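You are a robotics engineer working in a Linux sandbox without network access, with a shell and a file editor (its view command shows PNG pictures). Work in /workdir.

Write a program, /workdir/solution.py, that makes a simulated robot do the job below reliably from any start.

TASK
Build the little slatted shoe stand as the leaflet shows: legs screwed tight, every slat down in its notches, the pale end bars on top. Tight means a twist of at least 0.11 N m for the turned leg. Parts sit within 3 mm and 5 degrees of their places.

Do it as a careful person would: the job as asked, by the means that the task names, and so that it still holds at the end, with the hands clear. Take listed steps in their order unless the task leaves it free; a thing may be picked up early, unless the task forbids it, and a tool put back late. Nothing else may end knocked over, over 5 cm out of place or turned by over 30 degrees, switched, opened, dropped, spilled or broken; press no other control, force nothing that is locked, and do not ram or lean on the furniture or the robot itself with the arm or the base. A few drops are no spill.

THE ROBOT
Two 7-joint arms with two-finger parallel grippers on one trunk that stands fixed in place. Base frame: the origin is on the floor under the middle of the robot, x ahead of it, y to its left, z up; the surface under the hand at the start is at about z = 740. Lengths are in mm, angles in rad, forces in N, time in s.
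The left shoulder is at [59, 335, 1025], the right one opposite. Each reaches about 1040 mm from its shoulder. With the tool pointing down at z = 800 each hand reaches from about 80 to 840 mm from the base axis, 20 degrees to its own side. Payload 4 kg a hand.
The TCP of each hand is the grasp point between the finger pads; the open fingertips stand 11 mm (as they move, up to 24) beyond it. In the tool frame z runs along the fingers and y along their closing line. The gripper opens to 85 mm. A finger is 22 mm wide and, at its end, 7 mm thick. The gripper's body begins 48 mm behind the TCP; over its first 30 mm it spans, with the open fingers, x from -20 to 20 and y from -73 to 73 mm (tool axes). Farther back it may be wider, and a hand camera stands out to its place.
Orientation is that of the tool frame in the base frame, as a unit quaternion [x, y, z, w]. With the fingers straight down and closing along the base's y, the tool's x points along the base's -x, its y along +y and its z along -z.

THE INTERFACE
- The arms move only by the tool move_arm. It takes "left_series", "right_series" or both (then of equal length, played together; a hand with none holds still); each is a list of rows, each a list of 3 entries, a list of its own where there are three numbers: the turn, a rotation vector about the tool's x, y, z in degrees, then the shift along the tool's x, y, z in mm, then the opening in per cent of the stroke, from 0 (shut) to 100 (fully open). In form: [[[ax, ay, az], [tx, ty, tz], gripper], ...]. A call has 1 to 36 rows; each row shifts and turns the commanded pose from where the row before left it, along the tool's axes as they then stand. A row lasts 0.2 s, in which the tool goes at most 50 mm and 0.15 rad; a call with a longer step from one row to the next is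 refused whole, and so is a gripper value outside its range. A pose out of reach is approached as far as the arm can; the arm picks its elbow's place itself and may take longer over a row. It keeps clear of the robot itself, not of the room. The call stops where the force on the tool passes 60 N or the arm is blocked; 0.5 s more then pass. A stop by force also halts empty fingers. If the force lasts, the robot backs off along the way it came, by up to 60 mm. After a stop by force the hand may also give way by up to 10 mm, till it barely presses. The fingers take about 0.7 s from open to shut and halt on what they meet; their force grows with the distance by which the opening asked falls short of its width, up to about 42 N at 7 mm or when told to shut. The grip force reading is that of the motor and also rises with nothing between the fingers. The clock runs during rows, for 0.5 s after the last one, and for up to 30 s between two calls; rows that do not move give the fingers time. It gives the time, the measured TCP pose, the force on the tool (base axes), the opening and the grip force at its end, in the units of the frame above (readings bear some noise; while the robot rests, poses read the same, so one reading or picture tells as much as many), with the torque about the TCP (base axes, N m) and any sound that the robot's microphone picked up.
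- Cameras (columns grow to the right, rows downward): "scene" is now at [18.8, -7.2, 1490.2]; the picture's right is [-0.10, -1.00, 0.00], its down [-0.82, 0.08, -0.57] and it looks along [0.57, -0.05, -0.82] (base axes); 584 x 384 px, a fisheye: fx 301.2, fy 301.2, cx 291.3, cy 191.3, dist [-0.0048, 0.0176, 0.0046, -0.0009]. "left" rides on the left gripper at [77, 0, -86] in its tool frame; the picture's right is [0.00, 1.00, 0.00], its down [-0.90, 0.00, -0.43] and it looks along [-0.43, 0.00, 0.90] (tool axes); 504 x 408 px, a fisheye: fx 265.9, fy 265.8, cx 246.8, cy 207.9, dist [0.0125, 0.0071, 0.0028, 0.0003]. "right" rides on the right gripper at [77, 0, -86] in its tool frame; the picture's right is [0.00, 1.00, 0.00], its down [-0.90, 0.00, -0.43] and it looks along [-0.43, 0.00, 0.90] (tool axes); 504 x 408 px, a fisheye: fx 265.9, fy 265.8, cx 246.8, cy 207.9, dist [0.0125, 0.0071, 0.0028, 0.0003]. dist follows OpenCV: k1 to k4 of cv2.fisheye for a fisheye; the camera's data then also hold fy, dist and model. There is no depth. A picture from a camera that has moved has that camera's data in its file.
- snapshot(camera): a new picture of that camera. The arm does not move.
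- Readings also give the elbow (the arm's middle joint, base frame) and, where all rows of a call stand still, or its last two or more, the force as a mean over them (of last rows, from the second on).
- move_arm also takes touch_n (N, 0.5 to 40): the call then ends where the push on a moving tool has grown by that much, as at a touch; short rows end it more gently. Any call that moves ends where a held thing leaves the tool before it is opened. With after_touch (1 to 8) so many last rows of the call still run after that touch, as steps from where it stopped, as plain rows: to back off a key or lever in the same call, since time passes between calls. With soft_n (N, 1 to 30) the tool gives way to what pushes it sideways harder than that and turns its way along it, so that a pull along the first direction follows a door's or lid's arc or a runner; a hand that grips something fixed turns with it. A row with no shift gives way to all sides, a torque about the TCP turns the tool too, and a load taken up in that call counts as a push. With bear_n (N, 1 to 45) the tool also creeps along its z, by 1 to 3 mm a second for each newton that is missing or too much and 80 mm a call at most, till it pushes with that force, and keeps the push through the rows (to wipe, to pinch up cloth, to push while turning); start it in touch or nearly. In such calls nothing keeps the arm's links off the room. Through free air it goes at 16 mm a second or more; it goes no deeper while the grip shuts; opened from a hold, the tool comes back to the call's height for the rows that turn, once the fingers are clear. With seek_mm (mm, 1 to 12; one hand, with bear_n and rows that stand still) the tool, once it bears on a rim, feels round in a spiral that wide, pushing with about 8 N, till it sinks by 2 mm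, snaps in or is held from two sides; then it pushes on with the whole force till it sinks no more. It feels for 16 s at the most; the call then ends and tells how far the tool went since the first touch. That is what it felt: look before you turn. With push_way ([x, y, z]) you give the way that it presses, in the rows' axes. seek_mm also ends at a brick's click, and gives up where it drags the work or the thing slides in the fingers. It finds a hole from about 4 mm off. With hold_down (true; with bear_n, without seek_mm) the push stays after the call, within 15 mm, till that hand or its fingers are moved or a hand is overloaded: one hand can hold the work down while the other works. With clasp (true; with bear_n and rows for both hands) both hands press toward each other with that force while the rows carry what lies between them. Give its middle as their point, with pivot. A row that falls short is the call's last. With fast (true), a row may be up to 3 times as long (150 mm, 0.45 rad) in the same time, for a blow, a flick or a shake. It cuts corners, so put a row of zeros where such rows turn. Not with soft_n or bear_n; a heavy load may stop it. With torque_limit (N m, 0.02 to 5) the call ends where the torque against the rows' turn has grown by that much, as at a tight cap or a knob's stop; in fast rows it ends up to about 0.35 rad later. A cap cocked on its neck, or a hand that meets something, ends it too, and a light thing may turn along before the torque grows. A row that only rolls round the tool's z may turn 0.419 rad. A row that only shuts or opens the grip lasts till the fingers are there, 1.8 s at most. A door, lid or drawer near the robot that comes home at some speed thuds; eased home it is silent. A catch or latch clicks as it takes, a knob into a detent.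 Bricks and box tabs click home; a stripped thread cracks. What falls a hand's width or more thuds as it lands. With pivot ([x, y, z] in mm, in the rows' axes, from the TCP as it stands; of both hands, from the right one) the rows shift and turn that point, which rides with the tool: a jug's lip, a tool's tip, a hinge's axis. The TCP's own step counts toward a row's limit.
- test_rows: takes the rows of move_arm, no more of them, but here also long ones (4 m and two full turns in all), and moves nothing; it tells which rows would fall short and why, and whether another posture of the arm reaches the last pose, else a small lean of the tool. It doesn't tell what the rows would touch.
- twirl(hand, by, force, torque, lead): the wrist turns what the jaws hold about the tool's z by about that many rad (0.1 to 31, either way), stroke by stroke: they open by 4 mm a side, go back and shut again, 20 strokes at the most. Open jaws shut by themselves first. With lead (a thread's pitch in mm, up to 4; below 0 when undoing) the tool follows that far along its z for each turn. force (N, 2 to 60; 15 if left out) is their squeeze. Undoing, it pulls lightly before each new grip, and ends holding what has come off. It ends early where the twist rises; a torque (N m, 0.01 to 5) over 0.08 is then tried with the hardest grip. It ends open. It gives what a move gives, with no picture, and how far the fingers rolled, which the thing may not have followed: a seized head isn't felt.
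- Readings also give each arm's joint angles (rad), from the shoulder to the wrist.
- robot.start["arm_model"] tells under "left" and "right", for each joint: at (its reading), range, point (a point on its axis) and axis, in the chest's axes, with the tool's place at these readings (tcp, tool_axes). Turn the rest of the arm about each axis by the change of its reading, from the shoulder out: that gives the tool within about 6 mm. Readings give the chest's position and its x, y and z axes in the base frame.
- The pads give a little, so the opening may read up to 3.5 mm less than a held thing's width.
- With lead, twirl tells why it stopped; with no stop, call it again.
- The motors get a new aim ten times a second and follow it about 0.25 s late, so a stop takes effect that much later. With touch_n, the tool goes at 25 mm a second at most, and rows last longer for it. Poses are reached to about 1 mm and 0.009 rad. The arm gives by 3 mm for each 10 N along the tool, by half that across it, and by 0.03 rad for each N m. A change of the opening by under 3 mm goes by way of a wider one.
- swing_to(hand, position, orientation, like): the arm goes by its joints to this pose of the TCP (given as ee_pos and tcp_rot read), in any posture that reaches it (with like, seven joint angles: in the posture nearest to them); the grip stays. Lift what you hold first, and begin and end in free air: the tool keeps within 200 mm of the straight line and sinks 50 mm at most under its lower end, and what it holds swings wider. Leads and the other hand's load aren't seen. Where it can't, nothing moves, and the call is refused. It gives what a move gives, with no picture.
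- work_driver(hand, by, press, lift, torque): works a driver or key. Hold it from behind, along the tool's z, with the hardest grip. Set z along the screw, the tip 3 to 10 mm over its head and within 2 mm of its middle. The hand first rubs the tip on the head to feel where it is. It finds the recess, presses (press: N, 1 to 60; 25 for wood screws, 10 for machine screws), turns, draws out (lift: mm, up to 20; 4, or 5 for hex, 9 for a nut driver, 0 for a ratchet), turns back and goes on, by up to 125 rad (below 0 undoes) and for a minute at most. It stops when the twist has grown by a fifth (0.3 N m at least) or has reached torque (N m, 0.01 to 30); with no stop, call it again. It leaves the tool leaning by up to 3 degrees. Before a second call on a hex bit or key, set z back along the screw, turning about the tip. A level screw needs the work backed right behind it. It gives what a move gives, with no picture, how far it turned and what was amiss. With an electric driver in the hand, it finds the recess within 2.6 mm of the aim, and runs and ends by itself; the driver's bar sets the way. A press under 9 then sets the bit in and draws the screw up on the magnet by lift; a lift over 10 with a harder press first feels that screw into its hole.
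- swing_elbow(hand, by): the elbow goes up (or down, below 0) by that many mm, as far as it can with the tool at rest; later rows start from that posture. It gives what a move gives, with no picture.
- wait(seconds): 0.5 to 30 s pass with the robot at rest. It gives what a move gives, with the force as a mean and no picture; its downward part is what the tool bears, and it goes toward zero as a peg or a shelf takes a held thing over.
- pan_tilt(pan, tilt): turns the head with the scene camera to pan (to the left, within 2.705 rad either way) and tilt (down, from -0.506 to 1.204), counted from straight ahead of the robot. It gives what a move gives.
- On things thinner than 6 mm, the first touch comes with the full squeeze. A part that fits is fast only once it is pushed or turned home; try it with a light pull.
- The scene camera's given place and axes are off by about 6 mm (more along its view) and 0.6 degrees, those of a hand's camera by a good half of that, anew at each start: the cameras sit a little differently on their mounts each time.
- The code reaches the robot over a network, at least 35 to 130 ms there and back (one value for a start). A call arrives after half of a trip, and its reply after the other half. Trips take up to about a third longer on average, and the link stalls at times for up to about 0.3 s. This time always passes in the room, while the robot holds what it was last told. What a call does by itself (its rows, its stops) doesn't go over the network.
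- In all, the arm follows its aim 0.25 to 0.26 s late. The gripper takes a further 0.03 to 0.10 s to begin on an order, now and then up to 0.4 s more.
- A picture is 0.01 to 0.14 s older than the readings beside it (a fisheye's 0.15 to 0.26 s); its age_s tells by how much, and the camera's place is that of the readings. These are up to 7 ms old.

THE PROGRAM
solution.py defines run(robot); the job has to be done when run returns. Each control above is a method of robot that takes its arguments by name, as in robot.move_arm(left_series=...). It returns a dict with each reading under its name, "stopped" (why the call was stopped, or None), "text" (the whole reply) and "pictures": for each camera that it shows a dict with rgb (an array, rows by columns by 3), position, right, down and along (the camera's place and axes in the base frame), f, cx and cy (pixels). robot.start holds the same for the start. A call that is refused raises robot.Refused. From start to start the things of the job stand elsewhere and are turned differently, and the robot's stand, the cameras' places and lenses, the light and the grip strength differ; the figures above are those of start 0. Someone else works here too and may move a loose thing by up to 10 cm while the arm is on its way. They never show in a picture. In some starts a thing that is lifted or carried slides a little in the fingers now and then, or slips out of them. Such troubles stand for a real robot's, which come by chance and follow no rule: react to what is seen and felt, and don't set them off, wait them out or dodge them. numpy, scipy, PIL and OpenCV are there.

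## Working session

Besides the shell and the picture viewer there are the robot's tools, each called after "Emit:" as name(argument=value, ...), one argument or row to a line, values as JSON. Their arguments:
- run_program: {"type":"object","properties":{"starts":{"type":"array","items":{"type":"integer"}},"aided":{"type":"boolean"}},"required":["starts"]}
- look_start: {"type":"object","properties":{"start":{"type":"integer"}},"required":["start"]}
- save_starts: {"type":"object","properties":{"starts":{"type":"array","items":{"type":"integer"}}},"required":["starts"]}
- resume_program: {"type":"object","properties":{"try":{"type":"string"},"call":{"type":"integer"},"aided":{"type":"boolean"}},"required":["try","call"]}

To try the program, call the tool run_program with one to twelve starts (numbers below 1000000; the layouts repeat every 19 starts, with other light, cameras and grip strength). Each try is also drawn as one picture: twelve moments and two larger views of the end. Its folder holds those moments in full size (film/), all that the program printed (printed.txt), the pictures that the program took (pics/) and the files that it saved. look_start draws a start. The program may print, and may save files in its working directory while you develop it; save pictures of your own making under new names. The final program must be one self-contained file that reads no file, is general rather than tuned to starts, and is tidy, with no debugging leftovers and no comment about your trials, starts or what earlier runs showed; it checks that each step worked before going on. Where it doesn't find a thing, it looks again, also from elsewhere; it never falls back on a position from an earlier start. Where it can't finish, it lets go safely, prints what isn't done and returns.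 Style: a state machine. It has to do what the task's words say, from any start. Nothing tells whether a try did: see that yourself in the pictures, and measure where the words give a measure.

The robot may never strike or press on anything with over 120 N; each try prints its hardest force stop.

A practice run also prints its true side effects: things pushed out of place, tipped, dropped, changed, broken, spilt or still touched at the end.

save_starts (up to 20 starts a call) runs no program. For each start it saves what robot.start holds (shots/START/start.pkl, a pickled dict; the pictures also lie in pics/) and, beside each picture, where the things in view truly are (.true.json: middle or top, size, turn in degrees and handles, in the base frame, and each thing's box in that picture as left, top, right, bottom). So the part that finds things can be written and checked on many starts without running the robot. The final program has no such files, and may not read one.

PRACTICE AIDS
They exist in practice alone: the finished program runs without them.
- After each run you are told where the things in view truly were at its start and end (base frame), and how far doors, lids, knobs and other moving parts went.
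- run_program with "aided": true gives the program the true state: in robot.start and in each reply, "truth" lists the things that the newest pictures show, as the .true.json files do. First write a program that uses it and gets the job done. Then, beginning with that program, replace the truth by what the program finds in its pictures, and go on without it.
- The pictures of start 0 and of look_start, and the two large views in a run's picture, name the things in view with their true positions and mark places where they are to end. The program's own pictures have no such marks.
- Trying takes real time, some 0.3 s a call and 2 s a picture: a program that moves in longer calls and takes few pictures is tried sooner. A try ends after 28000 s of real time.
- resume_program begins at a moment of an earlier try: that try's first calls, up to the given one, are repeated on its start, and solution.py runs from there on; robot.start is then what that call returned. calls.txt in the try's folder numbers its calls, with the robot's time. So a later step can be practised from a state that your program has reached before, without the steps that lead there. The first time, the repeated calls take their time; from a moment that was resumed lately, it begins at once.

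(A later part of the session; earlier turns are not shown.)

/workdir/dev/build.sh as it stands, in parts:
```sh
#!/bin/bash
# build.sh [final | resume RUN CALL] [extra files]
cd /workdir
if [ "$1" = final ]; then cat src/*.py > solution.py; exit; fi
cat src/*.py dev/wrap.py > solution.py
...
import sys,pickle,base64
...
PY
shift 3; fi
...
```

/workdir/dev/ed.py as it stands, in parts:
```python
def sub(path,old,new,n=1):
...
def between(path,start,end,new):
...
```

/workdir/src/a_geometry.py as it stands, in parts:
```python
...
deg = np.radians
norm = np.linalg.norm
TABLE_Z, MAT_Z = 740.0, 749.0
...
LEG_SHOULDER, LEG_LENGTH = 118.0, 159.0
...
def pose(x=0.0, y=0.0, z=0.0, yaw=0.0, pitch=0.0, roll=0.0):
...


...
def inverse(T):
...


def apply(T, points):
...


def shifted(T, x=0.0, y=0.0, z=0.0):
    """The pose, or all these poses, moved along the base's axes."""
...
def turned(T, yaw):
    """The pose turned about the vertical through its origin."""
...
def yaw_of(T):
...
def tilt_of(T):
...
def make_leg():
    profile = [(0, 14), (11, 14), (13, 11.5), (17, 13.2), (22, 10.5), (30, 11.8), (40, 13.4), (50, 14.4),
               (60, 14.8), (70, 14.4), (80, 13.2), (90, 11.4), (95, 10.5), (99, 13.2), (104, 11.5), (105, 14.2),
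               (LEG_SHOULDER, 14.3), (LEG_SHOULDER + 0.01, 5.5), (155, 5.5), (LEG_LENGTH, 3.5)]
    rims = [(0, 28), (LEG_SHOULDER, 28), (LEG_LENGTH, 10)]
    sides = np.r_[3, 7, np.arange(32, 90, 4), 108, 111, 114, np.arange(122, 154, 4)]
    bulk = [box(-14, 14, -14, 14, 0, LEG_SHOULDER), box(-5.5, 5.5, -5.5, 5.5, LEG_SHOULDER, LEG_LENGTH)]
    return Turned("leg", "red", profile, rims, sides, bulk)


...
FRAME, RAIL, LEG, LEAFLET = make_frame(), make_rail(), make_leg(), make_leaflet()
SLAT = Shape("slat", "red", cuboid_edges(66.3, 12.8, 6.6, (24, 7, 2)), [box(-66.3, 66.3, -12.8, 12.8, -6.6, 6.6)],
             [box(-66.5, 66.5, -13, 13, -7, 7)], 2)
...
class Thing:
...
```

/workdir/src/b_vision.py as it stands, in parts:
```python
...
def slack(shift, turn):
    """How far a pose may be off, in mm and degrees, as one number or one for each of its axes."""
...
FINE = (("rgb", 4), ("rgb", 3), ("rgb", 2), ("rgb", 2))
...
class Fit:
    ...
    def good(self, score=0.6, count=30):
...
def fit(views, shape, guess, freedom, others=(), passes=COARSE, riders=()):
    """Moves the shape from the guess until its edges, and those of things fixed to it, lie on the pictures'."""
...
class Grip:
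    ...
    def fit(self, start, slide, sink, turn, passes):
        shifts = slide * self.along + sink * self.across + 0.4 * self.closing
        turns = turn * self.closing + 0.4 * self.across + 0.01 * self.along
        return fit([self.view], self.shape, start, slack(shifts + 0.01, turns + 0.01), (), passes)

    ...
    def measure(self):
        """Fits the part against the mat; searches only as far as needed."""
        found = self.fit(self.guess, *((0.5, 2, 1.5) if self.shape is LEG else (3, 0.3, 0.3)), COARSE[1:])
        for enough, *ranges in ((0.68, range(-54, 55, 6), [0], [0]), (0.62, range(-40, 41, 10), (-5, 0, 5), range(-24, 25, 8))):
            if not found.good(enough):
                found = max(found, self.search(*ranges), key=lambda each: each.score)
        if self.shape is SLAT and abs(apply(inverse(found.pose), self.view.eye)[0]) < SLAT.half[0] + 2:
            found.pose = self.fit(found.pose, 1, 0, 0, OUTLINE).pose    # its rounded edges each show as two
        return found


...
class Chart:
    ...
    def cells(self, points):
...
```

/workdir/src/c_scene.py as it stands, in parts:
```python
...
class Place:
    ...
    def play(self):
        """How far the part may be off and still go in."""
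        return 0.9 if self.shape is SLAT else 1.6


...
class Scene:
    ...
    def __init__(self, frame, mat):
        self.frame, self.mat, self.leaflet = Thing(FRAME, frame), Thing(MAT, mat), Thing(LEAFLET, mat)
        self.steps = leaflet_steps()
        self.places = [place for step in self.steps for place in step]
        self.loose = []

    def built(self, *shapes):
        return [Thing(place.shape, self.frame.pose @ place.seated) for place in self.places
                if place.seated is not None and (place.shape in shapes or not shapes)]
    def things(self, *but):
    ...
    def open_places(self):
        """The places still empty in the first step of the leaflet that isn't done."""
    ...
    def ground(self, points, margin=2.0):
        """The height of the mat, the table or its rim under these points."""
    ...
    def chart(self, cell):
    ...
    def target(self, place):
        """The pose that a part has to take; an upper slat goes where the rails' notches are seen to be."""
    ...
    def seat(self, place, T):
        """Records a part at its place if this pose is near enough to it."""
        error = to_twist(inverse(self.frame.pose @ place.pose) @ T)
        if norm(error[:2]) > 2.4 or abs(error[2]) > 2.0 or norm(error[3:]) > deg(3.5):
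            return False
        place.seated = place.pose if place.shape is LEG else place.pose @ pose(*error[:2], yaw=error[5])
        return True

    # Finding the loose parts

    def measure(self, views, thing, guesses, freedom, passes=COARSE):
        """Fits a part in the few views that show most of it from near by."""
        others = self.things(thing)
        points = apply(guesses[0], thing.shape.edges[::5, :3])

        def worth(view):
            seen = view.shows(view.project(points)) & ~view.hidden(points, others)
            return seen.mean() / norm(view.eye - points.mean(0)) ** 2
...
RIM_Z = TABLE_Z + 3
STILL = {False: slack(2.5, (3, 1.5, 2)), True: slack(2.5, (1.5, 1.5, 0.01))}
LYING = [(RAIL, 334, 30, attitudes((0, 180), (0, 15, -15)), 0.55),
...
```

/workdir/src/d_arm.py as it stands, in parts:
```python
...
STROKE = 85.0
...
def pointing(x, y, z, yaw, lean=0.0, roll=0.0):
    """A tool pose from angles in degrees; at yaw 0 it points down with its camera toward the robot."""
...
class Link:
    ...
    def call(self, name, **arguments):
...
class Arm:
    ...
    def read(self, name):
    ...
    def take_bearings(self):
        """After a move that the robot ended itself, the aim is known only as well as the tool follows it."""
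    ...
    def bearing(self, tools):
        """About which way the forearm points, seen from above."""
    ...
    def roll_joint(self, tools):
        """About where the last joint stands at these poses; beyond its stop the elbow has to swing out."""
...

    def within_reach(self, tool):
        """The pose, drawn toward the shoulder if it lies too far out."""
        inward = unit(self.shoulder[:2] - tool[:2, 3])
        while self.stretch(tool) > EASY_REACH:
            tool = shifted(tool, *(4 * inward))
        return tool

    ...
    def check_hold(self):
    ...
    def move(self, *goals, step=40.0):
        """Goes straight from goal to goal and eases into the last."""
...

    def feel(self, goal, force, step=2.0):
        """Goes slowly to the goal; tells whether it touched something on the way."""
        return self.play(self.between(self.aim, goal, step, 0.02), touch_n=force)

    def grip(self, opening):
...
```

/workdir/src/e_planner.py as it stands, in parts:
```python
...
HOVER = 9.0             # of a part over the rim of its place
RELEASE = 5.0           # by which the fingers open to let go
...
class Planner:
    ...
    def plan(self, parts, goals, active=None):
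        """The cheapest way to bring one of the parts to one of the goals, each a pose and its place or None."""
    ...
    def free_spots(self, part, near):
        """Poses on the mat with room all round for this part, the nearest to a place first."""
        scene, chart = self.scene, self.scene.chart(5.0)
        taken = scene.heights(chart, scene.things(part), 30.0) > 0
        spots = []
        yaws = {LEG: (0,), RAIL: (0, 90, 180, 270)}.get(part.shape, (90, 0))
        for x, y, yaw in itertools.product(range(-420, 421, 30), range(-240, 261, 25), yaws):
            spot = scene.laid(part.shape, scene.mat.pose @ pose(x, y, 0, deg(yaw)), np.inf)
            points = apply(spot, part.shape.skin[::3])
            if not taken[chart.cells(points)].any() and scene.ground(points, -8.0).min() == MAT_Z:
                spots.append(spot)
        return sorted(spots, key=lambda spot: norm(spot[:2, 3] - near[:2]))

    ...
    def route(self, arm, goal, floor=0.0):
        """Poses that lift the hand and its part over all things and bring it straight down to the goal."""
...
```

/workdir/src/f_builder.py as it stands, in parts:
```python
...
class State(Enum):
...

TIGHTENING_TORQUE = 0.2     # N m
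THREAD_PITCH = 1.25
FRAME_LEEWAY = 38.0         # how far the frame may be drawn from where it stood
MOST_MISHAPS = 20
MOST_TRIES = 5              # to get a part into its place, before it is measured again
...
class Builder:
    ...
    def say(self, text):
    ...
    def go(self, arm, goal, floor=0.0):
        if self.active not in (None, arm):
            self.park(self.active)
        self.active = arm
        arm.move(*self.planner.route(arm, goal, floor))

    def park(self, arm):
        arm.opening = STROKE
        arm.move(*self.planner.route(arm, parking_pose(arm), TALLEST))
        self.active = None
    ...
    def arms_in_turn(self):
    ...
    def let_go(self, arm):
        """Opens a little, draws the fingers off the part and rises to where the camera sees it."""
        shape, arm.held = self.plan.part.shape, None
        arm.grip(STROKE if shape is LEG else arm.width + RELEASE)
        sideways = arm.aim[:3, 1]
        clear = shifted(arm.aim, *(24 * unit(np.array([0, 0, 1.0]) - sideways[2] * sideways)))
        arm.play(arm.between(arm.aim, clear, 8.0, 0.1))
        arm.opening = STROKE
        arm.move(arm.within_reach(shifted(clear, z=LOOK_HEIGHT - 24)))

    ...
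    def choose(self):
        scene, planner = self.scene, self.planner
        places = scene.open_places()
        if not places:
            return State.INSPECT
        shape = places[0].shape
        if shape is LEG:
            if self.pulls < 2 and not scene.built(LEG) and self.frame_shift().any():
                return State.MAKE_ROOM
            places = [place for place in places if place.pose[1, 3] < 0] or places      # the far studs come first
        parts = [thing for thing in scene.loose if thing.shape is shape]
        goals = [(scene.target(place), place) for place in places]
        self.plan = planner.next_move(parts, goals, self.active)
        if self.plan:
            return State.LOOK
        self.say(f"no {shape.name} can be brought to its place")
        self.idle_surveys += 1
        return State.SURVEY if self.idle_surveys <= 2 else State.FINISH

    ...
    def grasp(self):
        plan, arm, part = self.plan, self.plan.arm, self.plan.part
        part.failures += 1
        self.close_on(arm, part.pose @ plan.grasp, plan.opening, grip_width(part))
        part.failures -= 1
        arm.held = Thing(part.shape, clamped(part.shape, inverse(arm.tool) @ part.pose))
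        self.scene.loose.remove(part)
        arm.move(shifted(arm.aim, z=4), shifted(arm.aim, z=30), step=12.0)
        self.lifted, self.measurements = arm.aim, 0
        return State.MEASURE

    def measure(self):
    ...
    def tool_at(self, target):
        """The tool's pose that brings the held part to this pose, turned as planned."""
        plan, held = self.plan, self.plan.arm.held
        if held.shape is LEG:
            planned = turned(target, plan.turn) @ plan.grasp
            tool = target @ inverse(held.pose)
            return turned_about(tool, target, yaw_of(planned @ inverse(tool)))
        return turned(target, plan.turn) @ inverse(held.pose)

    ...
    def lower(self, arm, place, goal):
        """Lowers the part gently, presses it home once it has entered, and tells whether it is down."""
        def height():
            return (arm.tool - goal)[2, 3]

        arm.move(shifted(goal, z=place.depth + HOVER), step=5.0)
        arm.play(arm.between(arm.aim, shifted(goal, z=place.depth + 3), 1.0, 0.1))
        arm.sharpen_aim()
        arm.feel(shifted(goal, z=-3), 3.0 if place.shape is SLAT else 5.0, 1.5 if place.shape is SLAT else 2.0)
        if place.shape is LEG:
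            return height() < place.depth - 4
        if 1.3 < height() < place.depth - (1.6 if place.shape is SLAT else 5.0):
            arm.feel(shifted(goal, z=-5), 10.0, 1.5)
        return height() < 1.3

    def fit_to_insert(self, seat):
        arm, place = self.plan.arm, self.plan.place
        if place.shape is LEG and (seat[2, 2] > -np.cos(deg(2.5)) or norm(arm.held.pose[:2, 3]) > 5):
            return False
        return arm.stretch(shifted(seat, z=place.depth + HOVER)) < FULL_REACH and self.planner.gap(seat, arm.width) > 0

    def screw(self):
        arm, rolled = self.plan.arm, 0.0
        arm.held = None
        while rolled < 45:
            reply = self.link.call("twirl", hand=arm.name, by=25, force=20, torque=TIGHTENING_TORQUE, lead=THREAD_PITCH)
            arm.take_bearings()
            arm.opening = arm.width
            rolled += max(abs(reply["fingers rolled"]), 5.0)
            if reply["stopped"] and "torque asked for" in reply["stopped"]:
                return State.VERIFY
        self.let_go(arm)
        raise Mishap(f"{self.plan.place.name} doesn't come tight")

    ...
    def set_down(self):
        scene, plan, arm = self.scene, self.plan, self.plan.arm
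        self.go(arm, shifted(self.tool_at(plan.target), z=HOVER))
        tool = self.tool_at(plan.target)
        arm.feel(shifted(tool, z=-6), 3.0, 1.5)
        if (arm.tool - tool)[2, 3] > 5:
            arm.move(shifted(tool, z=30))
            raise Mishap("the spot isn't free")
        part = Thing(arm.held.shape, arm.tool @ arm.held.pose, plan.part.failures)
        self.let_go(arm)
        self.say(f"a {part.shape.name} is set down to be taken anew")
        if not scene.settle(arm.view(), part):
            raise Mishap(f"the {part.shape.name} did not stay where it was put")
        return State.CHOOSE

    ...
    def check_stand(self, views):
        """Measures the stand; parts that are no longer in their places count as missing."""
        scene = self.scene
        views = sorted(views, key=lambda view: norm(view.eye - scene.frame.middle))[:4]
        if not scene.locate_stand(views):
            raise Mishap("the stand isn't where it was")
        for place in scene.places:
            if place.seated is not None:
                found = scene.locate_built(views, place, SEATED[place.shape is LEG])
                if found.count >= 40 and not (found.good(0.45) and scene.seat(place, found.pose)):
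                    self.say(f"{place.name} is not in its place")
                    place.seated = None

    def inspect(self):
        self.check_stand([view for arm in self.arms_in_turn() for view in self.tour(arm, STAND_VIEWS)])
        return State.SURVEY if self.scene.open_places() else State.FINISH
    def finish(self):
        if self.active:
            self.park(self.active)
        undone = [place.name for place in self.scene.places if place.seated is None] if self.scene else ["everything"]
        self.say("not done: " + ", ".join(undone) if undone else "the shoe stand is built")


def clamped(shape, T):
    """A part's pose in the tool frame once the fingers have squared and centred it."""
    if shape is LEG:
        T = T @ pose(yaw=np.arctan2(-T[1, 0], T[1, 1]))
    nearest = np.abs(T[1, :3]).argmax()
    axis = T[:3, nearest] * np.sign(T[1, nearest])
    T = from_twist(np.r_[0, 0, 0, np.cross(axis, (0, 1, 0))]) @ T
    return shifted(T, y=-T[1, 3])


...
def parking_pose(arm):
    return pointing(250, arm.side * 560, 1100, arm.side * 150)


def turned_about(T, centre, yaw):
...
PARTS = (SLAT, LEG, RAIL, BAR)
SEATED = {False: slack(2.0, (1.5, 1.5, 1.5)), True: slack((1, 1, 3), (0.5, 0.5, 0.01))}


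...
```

View /workdir/view/m.png

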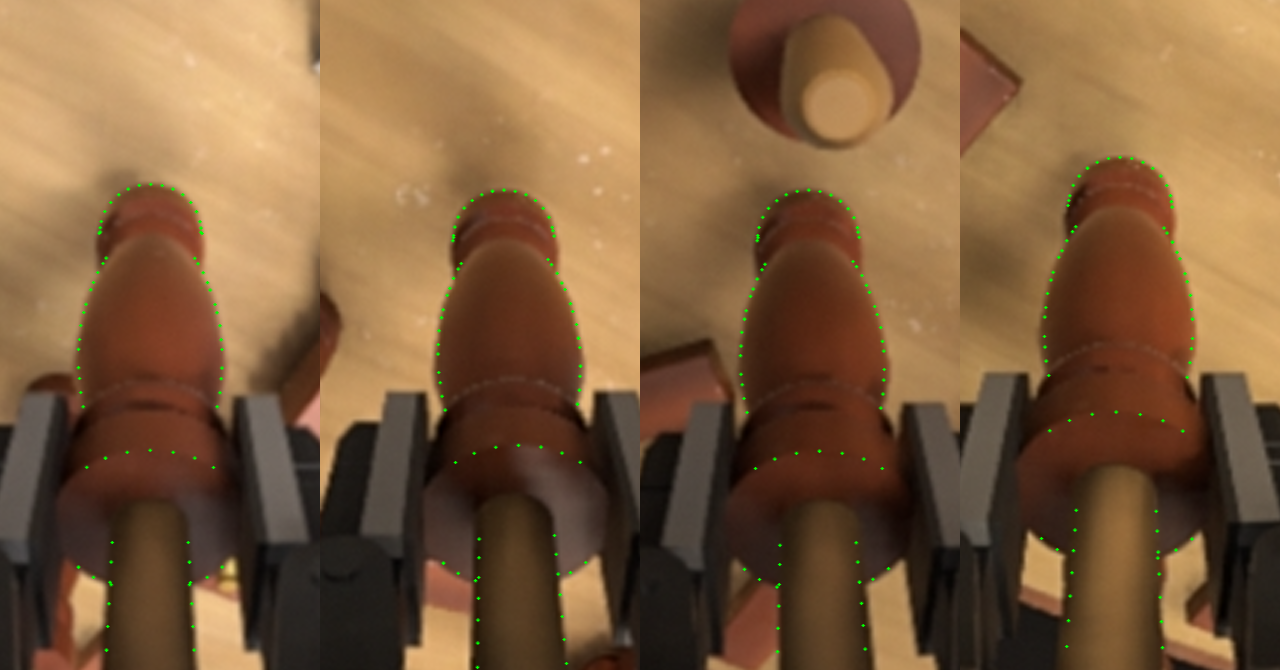

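```bash
cd /workdir/dev; python - <<'E'
from ed import *
between('a','    profile = [(0, 14)','    rims = [','''    profile = [(0, 14.1), (11, 14.1), (13, 11.5), (17, 13.2), (22, 10.5), (30, 11.8), (40, 13.3), (50, 14.2),
               (60, 14.7), (70, 14.9), (80, 13.6), (90, 11.6), (95, 10.5), (99, 13.2), (104, 11.5), (105, 14.4),
               (LEG_SHOULDER, 14.5), (LEG_SHOULDER + 0.01, 5.8), (155, 5.8), (LEG_LENGTH, 3.5)]
''')
sub('b','''        shifts = slide * self.along + sink * self.across + 0.4 * self.closing
        turns = turn * self.closing + 0.4 * self.across + 0.01 * self.along
''','''        shift, lean = (2.0, 1.0) if self.shape is LEG else (0.4, 0.4)      # the pads don't square a leg
        shifts = slide * self.along + sink * self.across + shift * self.closing
        turns = turn * self.closing + lean * self.across
''')
sub('b','(0.5, 2, 1.5) if self.shape is LEG','(0.1, 2, 1.5) if self.shape is LEG')
sub('f','''        T = T @ pose(yaw=np.arctan2(-T[1, 0], T[1, 1]))
''','''        return T @ pose(yaw=np.arctan2(-T[1, 0], T[1, 1]))
''')
sub('f','''            planned = turned(target, plan.turn) @ plan.grasp
            tool = target @ inverse(held.pose)
            return turned_about(tool, target, yaw_of(planned @ inverse(tool)))
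''','''            tool = turned(target, plan.turn) @ plan.grasp
            if plan.place:      # the tool stays upright, to turn about the stud
                return shifted(tool, *(target - tool @ held.pose)[:3, 3])
            upright = target @ inverse(held.pose)
            return turned_about(upright, target, yaw_of(tool @ inverse(upright)))
''')
sub('f','''        if place.shape is LEG and (seat[2, 2] > -np.cos(deg(2.5)) or norm(arm.held.pose[:2, 3]) > 5):
            return False
''','''        if place.shape is LEG and (tilt_of(seat @ arm.held.pose) > deg(2) or norm(arm.held.pose[:2, 3]) > 4.5):
            return False
''')
sub('c','return 0.9 if self.shape is SLAT else 1.6','return 0.9 if self.shape is SLAT else 1.1')
# posture
sub('d','''    def within_reach(self, tool):''','''    def overturned(self):
        """Whether the upper arm has swung over the shoulder, where its joints soon come to their ends."""
        first, second, third = self.read("joint angles")[:3]
        return second < 0 or max(abs(first), abs(third)) > 2.0

    def within_reach(self, tool):''')
sub('d','''    def feel(self, goal, force, step=2.0):''','''    def swing(self, goal):
        """Goes to the goal by the joints, into the plain posture with the elbow up."""
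        plain = [-self.side * self.bearing(goal), 0.4, 0.0, 1.4, 0.0, 1.3, self.roll_joint(goal)]
        self.link.call("swing_to", hand=self.name, position=goal[:3, 3].tolist(), like=[float(q) for q in plain],
                       orientation=Rotation.from_matrix(goal[:3, :3]).as_quat().tolist())
        self.take_bearings()
        self.check_hold()

    def feel(self, goal, force, step=2.0):''')
sub('f','''        self.active = arm
        arm.move(*self.planner.route(arm, goal, floor))
''','''        self.active = arm
        if arm.overturned():
            arm.move(shifted(arm.aim, z=max(SWING_HEIGHT - arm.aim[2, 3], 0)))
            arm.swing(parking_pose(arm))
        arm.move(*self.planner.route(arm, goal, floor))
''')
sub('f','return pointing(250, arm.side * 560, 1100, arm.side * 150)','return pointing(450, arm.side * 600, 1070, arm.side * 150)')
sub('f','TIGHTENING_TORQUE =','SWING_HEIGHT = 1100.0       # of the tool, for a change of posture\nTIGHTENING_TORQUE =')
E
sed -i 's/^    ims.append(overlay(v,\[Thing(LEG,g.pose)\],3).*$//; s/^save(.*$//' t15.py; OMP_NUM_THREADS=1 timeout 500 python t15.py | cut -c1-900; grep -n "look .* leg" ../runs/009_start*/debug.txt | awk -F: '!s[$1]++' | cut -c1-80; ls ../runs/009_start1/state*
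```

```text
009_start3 free z 593.3 211.7 749.5 | 0.0 -0.0 0.0 0.83
   fixed 593.1 211.6 749.0 | 0.0 -0.0 0.0 0.84
   held 0.5 -0.5 -120.7 | 149.8 -0.1 0.1 width 28.4
   meas 0.0 -0.2 -120.7 | -0.0 0.6 -0.5 0.92
   meas -0.1 -0.2 -120.4 | -0.0 0.5 -0.5 0.91
   meas 0.0 -0.5 -120.7 | -0.0 0.9 -0.1 0.48
009_start6 free z 673.0 394.3 749.9 | -0.0 -0.0 0.0 0.98
   fixed 672.7 394.1 749.0 | -0.0 -0.0 0.0 0.97
   held 2.4 0.8 -121.4 | 150.0 0.2 -0.1 width 28.6
   meas 2.2 1.9 -121.4 | 0.0 0.0 1.1 0.93
   meas 1.8 1.9 -120.3 | -0.0 -0.3 1.1 0.93
   meas 2.1 0.8 -121.4 | -0.0 0.0 -0.1 0.34
009_start9 free z 463.6 242.3 748.7 | 0.0 0.0 0.0 0.93
   fixed 463.7 242.3 749.0 | 0.0 0.0 0.0 0.92
   held 0.4 -0.4 -120.3 | 150.1 0.3 0.2 width 28.8
   meas 0.0 -0.6 -120.3 | -0.0 0.1 -0.7 0.85
   meas -0.1 -0.6 -119.9 | -0.0 -0.0 -0.7 0.86
   meas 0.0 -0.4 -120.3 | -0.0 0.2 -0.3 0.71
009_start1 free z 420.4 335.0 749.6 | -0.0 0.0 0.0 0.92
   fixed 420.1 334.9 749.0 | 0.0 0.0 0.0 0.93
   held -0.4 0.7 -120.9 | 149.9 0.2 -0.1 width 28.4
   meas -0.6 1.1 -120.9 | 0.0 0.1 0.4 0.69
   meas -0.8 1.1 -119.8 | 0.0 -0.2 0.4 0.75
   meas -0.7 0.7 -120.9 | -0.0 0.1 -0.1 0.58
(False, 0) 56 0.23; (False, 3) 8 0.14; (False, 7) 8 0.11; (False, 44) 8 -0.42; (False, 48) 8 -0.37; (False, 52) 8 -0.16; (False, 56) 8 -0.15; (False, 60) 8 -0.16; (False, 64) 8 -0.11; (False, 68) 8 -0.10; (False, 72) 8 -0.00; (False, 76) 8 -0.03; (False, 108) 8 0.16; (False, 111) 8 0.15; (False, 114) 7 0.11; (False, 118) 84 0.06; (False, 134) 1 -0.00; (False, 138) 5 -0.02; (False, 142) 7 0.17; (False, 146) 8 0.20; (False, 150) 8 0.25; (False, 159) 40 0.15; (True, 0) 56 -0.08; (True, 3) 8 -0.06; (True, 7) 8 0.09; (True, 36) 6 0.63; (True, 40) 8 -0.06; (True, 44) 8 0.01; (True, 48) 8 0.22; (True, 52) 8 0.30; (True, 56) 8 0.21; (True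, 60) 8 0.02; (True, 64) 8 0.01; (True, 68) 8 -0.01; (True, 72) 7 0.31; (True, 76) 6 0.39; (True, 80) 7 0.02; (True, 84) 8 0.01; (True, 118) 29 0.09; (True, 122) 5 0.12; (True, 126) 4 0.18; (True, 130) 6 0.27; (True, 134) 8 0.25; (True, 138) 8 0.15; (True, 142) 
../runs/009_start1/debug.txt:95:== #134 t=252 real=275 look left leg -> leg 4 pa
../runs/009_start3/debug.txt:111:== #160 t=293 real=310 look left leg -> leg 4 p
../runs/009_start6/debug.txt:128:== #182 t=335 real=342 look left leg -> leg 4 p
../runs/009_start9/debug.txt:133:== #193 t=333 real=346 look left leg -> leg 4 p
../runs/009_start1/state_0049.pkl
../runs/009_start1/state_0066.pkl
../runs/009_start1/state_0083.pkl
../runs/009_start1/state_0100.pkl
../runs/009_start1/state_0117.pkl
../runs/009_start1/state_0134.pkl
```

```bash
cd /workdir/dev; python - <<'E'
from ed import *
sub('c','''        self.loose = []

''','''        self.loose = []
        self.blocked = []       # points of the mat where a part could not be set down

''')
sub('c','''    # Finding the loose parts
''','''    def on_stud(self, thing):
        """The open place on whose stud this leg stands, if any."""
        return next((place for place in self.open_places() if place.shape is thing.shape is LEG
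                     and norm((thing.pose - self.target(place))[:3, 3]) < 9 and tilt_of(thing.pose) < deg(10)), None)

    def claim_places(self, views):
        """Looks for parts that lie at open places. A leg there still counts as loose, until it is tight."""
        for place in self.open_places():
            lying = [thing for thing in self.loose if norm(thing.middle - apply(self.target(place), place.shape.centre)) < 9]
            others = [thing for thing in self.things() if thing not in lying]
            found = fit(views, place.shape, self.target(place), SEATED[place.shape is LEG], others, FINE)
            if found.good(0.65, 60) and (place.shape is LEG or self.seat(place, found.pose)):
                self.loose = [thing for thing in self.loose if thing not in lying]
                if place.shape is LEG:
                    self.loose.append(Thing(LEG, found.pose, sum(thing.failures for thing in lying)))

    # Finding the loose parts
''')
sub('f','''SEATED = {False: slack(2.0, (1.5, 1.5, 1.5)), True: slack((1, 1, 3), (0.5, 0.5, 0.01))}
''','')
sub('c','''STILL = {''','''SEATED = {False: slack(2.0, (1.5, 1.5, 1.5)), True: slack((1, 1, 3), (0.5, 0.5, 0.01))}
STILL = {''')
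sub('f','''        parts = [thing for thing in scene.loose if thing.shape is shape]
''','''        parts = [thing for thing in scene.loose if thing.shape is shape]
        for part in filter(scene.on_stud, parts):
            parts, places = [part], [scene.on_stud(part)]
''')
sub('f','''        self.scene.loose.remove(part)
        arm.move(shifted(arm.aim, z=4)''','''        self.scene.loose.remove(part)
        if self.scene.on_stud(part):
            plan.place = self.scene.on_stud(part)
            return State.SCREW
        arm.move(shifted(arm.aim, z=4)''')
sub('f','''                    place.seated = None

''','''                    place.seated = None
        scene.claim_places(views)

''')
sub('e','''            if not taken[chart.cells(points)].any() and scene.ground(points, -8.0).min() == MAT_Z:
''','''            if any(norm(spot[:2, 3] - point[:2]) < 70 for point in scene.blocked):
                continue
            if not taken[chart.cells(points)].any() and scene.ground(points, -8.0).min() == MAT_Z:
''')
sub('f','''        self.go(arm, shifted(self.tool_at(plan.target), z=HOVER))
        tool = self.tool_at(plan.target)
''','''        tool = self.tool_at(plan.target)
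        scene.blocked.append(plan.target[:3, 3])        # until it has proved free
        self.go(arm, shifted(tool, z=HOVER))
''')
sub('f','''        part = Thing(arm.held.shape, arm.tool @ arm.held.pose, plan.part.failures)
''','''        scene.blocked.pop()
        part = Thing(arm.held.shape, arm.tool @ arm.held.pose, plan.part.failures)
''')
sub('f','''        if self.active:
            self.park(self.active)
        undone''','''        for arm in self.arms_in_turn() if self.scene else ():
            try:
                if arm.held:
                    arm.feel(shifted(arm.aim, z=MAT_Z - arm.aim[2, 3]), 3.0, 4.0)
                    self.let_go(arm)
                self.park(arm)
            except Mishap as mishap:
                self.say(f"finish: {mishap.args[0]}")
        undone''')
sub('f','''        shape, arm.held = self.plan.part.shape, None
        arm.grip(STROKE if shape is LEG else arm.width + RELEASE)''','''        arm.held = None
        arm.grip(arm.width + RELEASE)''')
sub('f','MOST_MISHAPS = 20','MOST_MISHAPS = 8')
sub('f','''        if place.shape is LEG:
            return height() < place.depth - 4
''','''        if place.shape is LEG:
            return -1.5 < height() < place.depth - 4
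''')
E
cd ..; dev/build.sh
```

```text
(no output)
```

Emit:
run_program(
  starts=[3,1,6,9],
  aided=true,
)

```text
start 3: the program ran to its end; ended at 1457 s after 617 calls; force stops 0; side effects: none; picture: runs/010_start3/film.png
truly, at the start (base frame, mm): notched rail middle [491.0, -369.0, 760.0], turned 0.0 degrees; pale end bar middle [571.0, -242.0, 755.0], turned 0.0 degrees; notched rail middle [507.0, -428.0, 760.0], turned -4.0 degrees; pale end bar middle [520.0, -530.0, 746.0], turned -11.0 degrees; slat middle [517.0, 346.0, 756.0], turned 94.0 degrees; slat middle [360.0, 338.0, 756.0], turned -77.0 degrees; slat middle [407.0, 255.0, 756.0], turned -85.0 degrees; slat middle [388.0, 170.0, 756.0], turned -90.0 degrees; slat middle [344.0, 121.0, 756.0], turned 89.0 degrees; slat middle [388.0, 38.0, 756.0], turned -90.0 degrees; slat middle [366.0, -30.0, 756.0], turned -67.0 degrees; slat middle [388.0, -94.0, 756.0], turned -90.0 degrees; slat middle [388.0, -160.0, 756.0], turned -90.0 degrees; slat middle [388.0, -226.0, 756.0], turned -90.0 degrees; slat middle [388.0, -292.0, 756.0], turned -90.0 degrees; turned leg middle [652.0, 367.0, 828.0], turned 178.0 degrees
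truly, at the end (base frame, mm): notched rail middle [507.0, -14.0, 918.0], turned -93.0 degrees; pale end bar middle [571.0, -242.0, 755.0], turned 0.0 degrees; notched rail middle [627.0, -21.0, 918.0], turned 87.0 degrees; pale end bar middle [559.0, -166.0, 936.0], turned -3.0 degrees; slat middle [569.0, 5.0, 931.0], turned 87.0 degrees; slat middle [566.0, -39.0, 931.0], turned -93.0 degrees; slat middle [574.0, 92.0, 931.0], turned -93.0 degrees; slat middle [572.0, 82.0, 789.0], turned -93.0 degrees; slat middle [572.0, 48.0, 931.0], turned 87.0 degrees; slat middle [569.0, 32.0, 789.0], turned -93.0 degrees; slat middle [566.0, -18.0, 789.0], turned -93.0 degrees; slat middle [561.0, -117.0, 789.0], turned -93.0 degrees; slat middle [564.0, -67.0, 789.0], turned -93.0 degrees; slat middle [562.0, -126.0, 931.0], turned -93.0 degrees; slat middle [564.0, -83.0, 931.0], turned -93.0 degrees; turned leg middle [498.0, -164.0, 869.0], turned 117.0 degrees
[    87 s] loose: 11 x slat, 4 x leg, 2 x rail, 2 x end bar
[   152 s] lower slat 4 is in
[   196 s] lower slat 1 is in
[   224 s] lower slat 5 is in
[   267 s] lower slat 2 is in
[   294 s] lower slat 3 is in
[   413 s] leg 4 is in
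[   438 s] a leg is set down to be taken anew
[   575 s] leg 3 is in
[   712 s] leg 2 is in
[   838 s] leg 1 is in
[   889 s] rail 1 is in
[   971 s] rail 2 is in
[  1013 s] upper slat 1 is in
[  1028 s] grasp: the fingers shut at 0 mm, not at 26 mm
[  1071 s] lower slat 4 is not in its place
[  1071 s] loose: 5 x slat, 0 x leg, 0 x rail, 2 x end bar
[  1162 s] upper slat 5 is in
[  1199 s] upper slat 6 is in
[  1227 s] upper slat 4 is in
[  1273 s] upper slat 2 is in
[  1312 s] upper slat 3 is in
[  1345 s] end bar 1 is in
[  1345 s] no end bar can be brought to its place
[  1392 s] loose: 0 x slat, 0 x leg, 0 x rail, 1 x end bar
[  1392 s] no end bar can be brought to its place
[  1444 s] loose: 0 x slat, 0 x leg, 0 x rail, 1 x end bar
[  1444 s] no end bar can be brought to its place
[  1457 s] not done: end bar 2

start 1: the program ran to its end; ended at 1328 s after 513 calls; force stops 5, the hardest at 64 N; side effects: none; picture: runs/010_start1/film.png
truly, at the start (base frame, mm): notched rail middle [441.0, -269.0, 760.0], turned 0.0 degrees; pale end bar middle [521.0, -142.0, 755.0], turned 0.0 degrees; notched rail middle [446.0, -417.0, 758.0], turned -31.0 degrees; pale end bar middle [521.0, -204.0, 755.0], turned 0.0 degrees; slat middle [263.0, 504.0, 756.0], turned -4.0 degrees; slat middle [371.0, 402.0, 756.0], turned -103.0 degrees; slat middle [630.0, 440.0, 756.0], turned 179.0 degrees; slat middle [473.0, 599.0, 747.0], turned -113.0 degrees; slat middle [338.0, 204.0, 756.0], turned -90.0 degrees; slat middle [338.0, 138.0, 756.0], turned -90.0 degrees; slat middle [338.0, 72.0, 756.0], turned -90.0 degrees; slat middle [338.0, 6.0, 756.0], turned -90.0 degrees; slat middle [338.0, -60.0, 756.0], turned -90.0 degrees; slat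 middle [303.0, -112.0, 756.0], turned -81.0 degrees; slat middle [338.0, -192.0, 756.0], turned -90.0 degrees; turned leg middle [338.0, 289.0, 828.0], turned 12.0 degrees
truly, at the end (base frame, mm): notched rail middle [450.0, 89.0, 918.0], turned -93.0 degrees; pale end bar middle [521.0, -142.0, 755.0], turned 0.0 degrees; notched rail middle [572.0, 70.0, 879.0], turned 87.0 degrees; pale end bar middle [521.0, -204.0, 755.0], turned 0.0 degrees; slat middle [263.0, 504.0, 756.0], turned -4.0 degrees; slat middle [371.0, 402.0, 756.0], turned -103.0 degrees; slat middle [630.0, 440.0, 756.0], turned 179.0 degrees; slat middle [473.0, 599.0, 747.0], turned -113.0 degrees; slat middle [338.0, 204.0, 756.0], turned -90.0 degrees; slat middle [513.0, 137.0, 789.0], turned -92.0 degrees; slat middle [511.0, 87.0, 789.0], turned -93.0 degrees; slat middle [508.0, 37.0, 789.0], turned -93.0 degrees; slat middle [506.0, -13.0, 789.0], turned -93.0 degrees; slat middle [515.0, 186.0, 789.0], turned -93.0 degrees; slat middle [521.0, 100.0, 908.0], turned -82.0 degrees; turned leg middle [563.0, -66.0, 869.0], turned -12.0 degrees
[    88 s] loose: 11 x slat, 4 x leg, 2 x rail, 2 x end bar
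[   146 s] verify: lower slat 4 doesn't sit in its place
[   199 s] loose: 10 x slat, 4 x leg, 2 x rail, 2 x end bar
[   229 s] lower slat 2 is in
[   261 s] lower slat 3 is in
[   296 s] lower slat 1 is in
[   323 s] lower slat 5 is in
[   451 s] leg 4 is in
[   568 s] leg 3 is in
[   660 s] insert: leg 2 doesn't go in
[   670 s] a leg is set down to be taken anew
[   670 s] set_down: the leg did not stay where it was put
[   720 s] loose: 6 x slat, 2 x leg, 2 x rail, 2 x end bar
[   845 s] leg 2 is in
[   964 s] leg 1 is in
[  1000 s] rail 1 is in
[  1033 s] verify: rail 2 doesn't sit in its place
[  1076 s] lower slat 3 is not in its place
[  1152 s] loose: 6 x slat, 0 x leg, 0 x rail, 2 x end bar
[  1191 s] insert: the right arm: stopped in row 21 (right hand): the force on the tool passed its limit at 62 N (the readings are from after the stop); the commanded pose is now the measured one
[  1204 s] a slat is set down to be taken anew
[  1221 s] insert: the right arm: stopped in row 24 (right hand): the force on the tool passed its limit at 64 N (the readings are from after the stop); the commanded pose is now the measured one
[  1234 s] a slat is set down to be taken anew
[  1251 s] insert: the right arm: stopped in row 24 (right hand): the force on the tool passed its limit at 63 N (the readings are from after the stop); the commanded pose is now the measured one
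[  1264 s] a slat is set down to be taken anew
[  1282 s] insert: the right arm: stopped in row 24 (right hand): the force on the tool passed its limit at 64 N (the readings are from after the stop); the commanded pose is now the measured one
[  1299 s] a slat is set down to be taken anew
[  1316 s] insert: the right arm: stopped in row 23 (right hand): the force on the tool passed its limit at 64 N (the readings are from after the stop); the commanded pose is now the measured one
[  1328 s] not done: lower slat 3, rail 2, upper slat 1, upper slat 2, upper slat 3, upper slat 4, upper slat 5, upper slat 6, end bar 1, end bar 2

start 6: the program ran to its end; ended at 1232 s after 495 calls; force stops 0; side effects: none; picture: runs/010_start6/film.png
truly, at the start (base frame, mm): notched rail middle [491.0, -269.0, 760.0], turned 0.0 degrees; pale end bar middle [571.0, -142.0, 755.0], turned 0.0 degrees; notched rail middle [583.0, -332.0, 760.0], turned -5.0 degrees; pale end bar middle [571.0, -204.0, 755.0], turned 0.0 degrees; slat middle [421.0, 444.0, 756.0], turned -9.0 degrees; slat middle [524.0, 364.0, 756.0], turned -167.0 degrees; slat middle [388.0, 336.0, 756.0], turned -90.0 degrees; slat middle [388.0, 270.0, 756.0], turned -90.0 degrees; slat middle [388.0, 204.0, 756.0], turned -90.0 degrees; slat middle [388.0, 138.0, 756.0], turned -90.0 degrees; slat middle [388.0, 72.0, 756.0], turned -90.0 degrees; slat middle [388.0, 6.0, 756.0], turned -90.0 degrees; slat middle [388.0, -60.0, 756.0], turned -90.0 degrees; slat middle [388.0, -126.0, 756.0], turned -90.0 degrees; slat middle [405.0, -179.0, 756.0], turned -96.0 degrees; turned leg middle [557.0, 511.0, 828.0], turned -107.0 degrees
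truly, at the end (base frame, mm): notched rail middle [500.0, 87.0, 918.0], turned -91.0 degrees; pale end bar middle [571.0, -142.0, 755.0], turned 0.0 degrees; notched rail middle [620.0, 86.0, 918.0], turned 89.0 degrees; pale end bar middle [559.0, -64.0, 936.0], turned -1.0 degrees; slat middle [560.0, 109.0, 931.0], turned -91.0 degrees; slat middle [560.0, 153.0, 931.0], turned 89.0 degrees; slat middle [561.0, 196.0, 931.0], turned -91.0 degrees; slat middle [560.0, 65.0, 931.0], turned -91.0 degrees; slat middle [562.0, 186.0, 789.0], turned -91.0 degrees; slat middle [561.0, 136.0, 789.0], turned -90.0 degrees; slat middle [561.0, 86.0, 789.0], turned -91.0 degrees; slat middle [560.0, 36.0, 789.0], turned -90.0 degrees; slat middle [559.0, -15.0, 789.0], turned -91.0 degrees; slat middle [559.0, -23.0, 931.0], turned -91.0 degrees; slat middle [560.0, 21.0, 931.0], turned -91.0 degrees; turned leg middle [502.0, 236.0, 869.0], turned -137.0 degrees
[    88 s] loose: 11 x slat, 4 x leg, 2 x rail, 2 x end bar
[   142 s] lower slat 5 is in
[   170 s] verify: lower slat 4 doesn't sit in its place
[   215 s] loose: 9 x slat, 4 x leg, 2 x rail, 2 x end bar
[   252 s] lower slat 2 is in
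[   284 s] lower slat 1 is in
[   308 s] lower slat 3 is in
[   429 s] leg 4 is in
[   456 s] a leg is set down to be taken anew
[   576 s] leg 3 is in
[   696 s] leg 2 is in
[   828 s] leg 1 is in
[   865 s] rail 1 is in
[   897 s] rail 2 is in
[   925 s] upper slat 1 is in
[   954 s] upper slat 2 is in
[   988 s] upper slat 3 is in
[  1020 s] upper slat 6 is in
[  1048 s] upper slat 5 is in
[  1090 s] upper slat 4 is in
[  1123 s] end bar 1 is in
[  1123 s] no end bar can be brought to its place
[  1172 s] leg 4 is not in its place
[  1172 s] loose: 0 x slat, 1 x leg, 0 x rail, 1 x end bar
[  1172 s] no leg can be brought to its place
[  1222 s] loose: 0 x slat, 1 x leg, 0 x rail, 1 x end bar
[  1222 s] no leg can be brought to its place
[  1232 s] not done: leg 4, end bar 2

start 9: the program ran to its end; ended at 1248 s after 485 calls; force stops 0; side effects: none; picture: runs/010_start9/film.png
truly, at the start (base frame, mm): notched rail middle [441.0, -369.0, 760.0], turned 0.0 degrees; pale end bar middle [521.0, -242.0, 755.0], turned 0.0 degrees; notched rail middle [476.0, -494.0, 759.0], turned 158.0 degrees; pale end bar middle [521.0, -304.0, 755.0], turned 0.0 degrees; slat middle [321.0, 418.0, 756.0], turned -38.0 degrees; slat middle [452.0, 409.0, 756.0], turned -126.0 degrees; slat middle [350.0, 282.0, 756.0], turned 48.0 degrees; slat middle [338.0, 170.0, 756.0], turned -90.0 degrees; slat middle [338.0, 104.0, 756.0], turned -90.0 degrees; slat middle [338.0, 38.0, 756.0], turned -90.0 degrees; slat middle [338.0, -28.0, 756.0], turned -90.0 degrees; slat middle [338.0, -94.0, 756.0], turned -90.0 degrees; slat middle [338.0, -160.0, 756.0], turned -90.0 degrees; slat middle [338.0, -226.0, 756.0], turned -90.0 degrees; slat middle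 [300.0, -266.0, 756.0], turned -88.0 degrees; turned leg middle [464.0, 243.0, 828.0], turned -175.0 degrees
truly, at the end (base frame, mm): notched rail middle [574.0, -15.0, 918.0], turned 90.0 degrees; pale end bar middle [521.0, -242.0, 755.0], turned 0.0 degrees; notched rail middle [454.0, -14.0, 918.0], turned -90.0 degrees; pale end bar middle [514.0, -164.0, 936.0], turned 0.0 degrees; slat middle [513.0, -124.0, 931.0], turned 90.0 degrees; slat middle [514.0, 8.0, 931.0], turned -90.0 degrees; slat middle [514.0, 51.0, 931.0], turned 90.0 degrees; slat middle [513.0, 96.0, 931.0], turned -90.0 degrees; slat middle [514.0, 85.0, 789.0], turned -90.0 degrees; slat middle [514.0, 35.0, 789.0], turned -90.0 degrees; slat middle [513.0, -65.0, 789.0], turned -90.0 degrees; slat middle [513.0, -115.0, 789.0], turned -90.0 degrees; slat middle [514.0, -15.0, 789.0], turned -90.0 degrees; slat middle [514.0, -36.0, 931.0], turned -90.0 degrees; slat middle [514.0, -80.0, 931.0], turned -90.0 degrees; turned leg middle [574.0, 135.0, 869.0], turned -173.0 degrees
[    86 s] loose: 11 x slat, 4 x leg, 2 x rail, 2 x end bar
[   152 s] lower slat 5 is in
[   178 s] lower slat 4 is in
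[   203 s] lower slat 1 is in
[   237 s] lower slat 2 is in
[   262 s] lower slat 3 is in
[   381 s] leg 4 is in
[   407 s] a leg is set down to be taken anew
[   528 s] leg 3 is in
[   659 s] leg 2 is in
[   783 s] leg 1 is in
[   820 s] rail 2 is in
[   856 s] rail 1 is in
[   884 s] upper slat 6 is in
[   914 s] upper slat 5 is in
[   929 s] grasp: the fingers met something on the way down
[   970 s] loose: 4 x slat, 0 x leg, 0 x rail, 2 x end bar
[  1003 s] upper slat 4 is in
[  1032 s] upper slat 2 is in
[  1060 s] upper slat 3 is in
[  1090 s] upper slat 1 is in
[  1131 s] end bar 1 is in
[  1131 s] no end bar can be brought to its place
[  1180 s] loose: 0 x slat, 0 x leg, 0 x rail, 1 x end bar
[  1180 s] no end bar can be brought to its place
[  1235 s] loose: 0 x slat, 0 x leg, 0 x rail, 1 x end bar
[  1235 s] no end bar can be brought to its place
[  1248 s] not done: end bar 2
```

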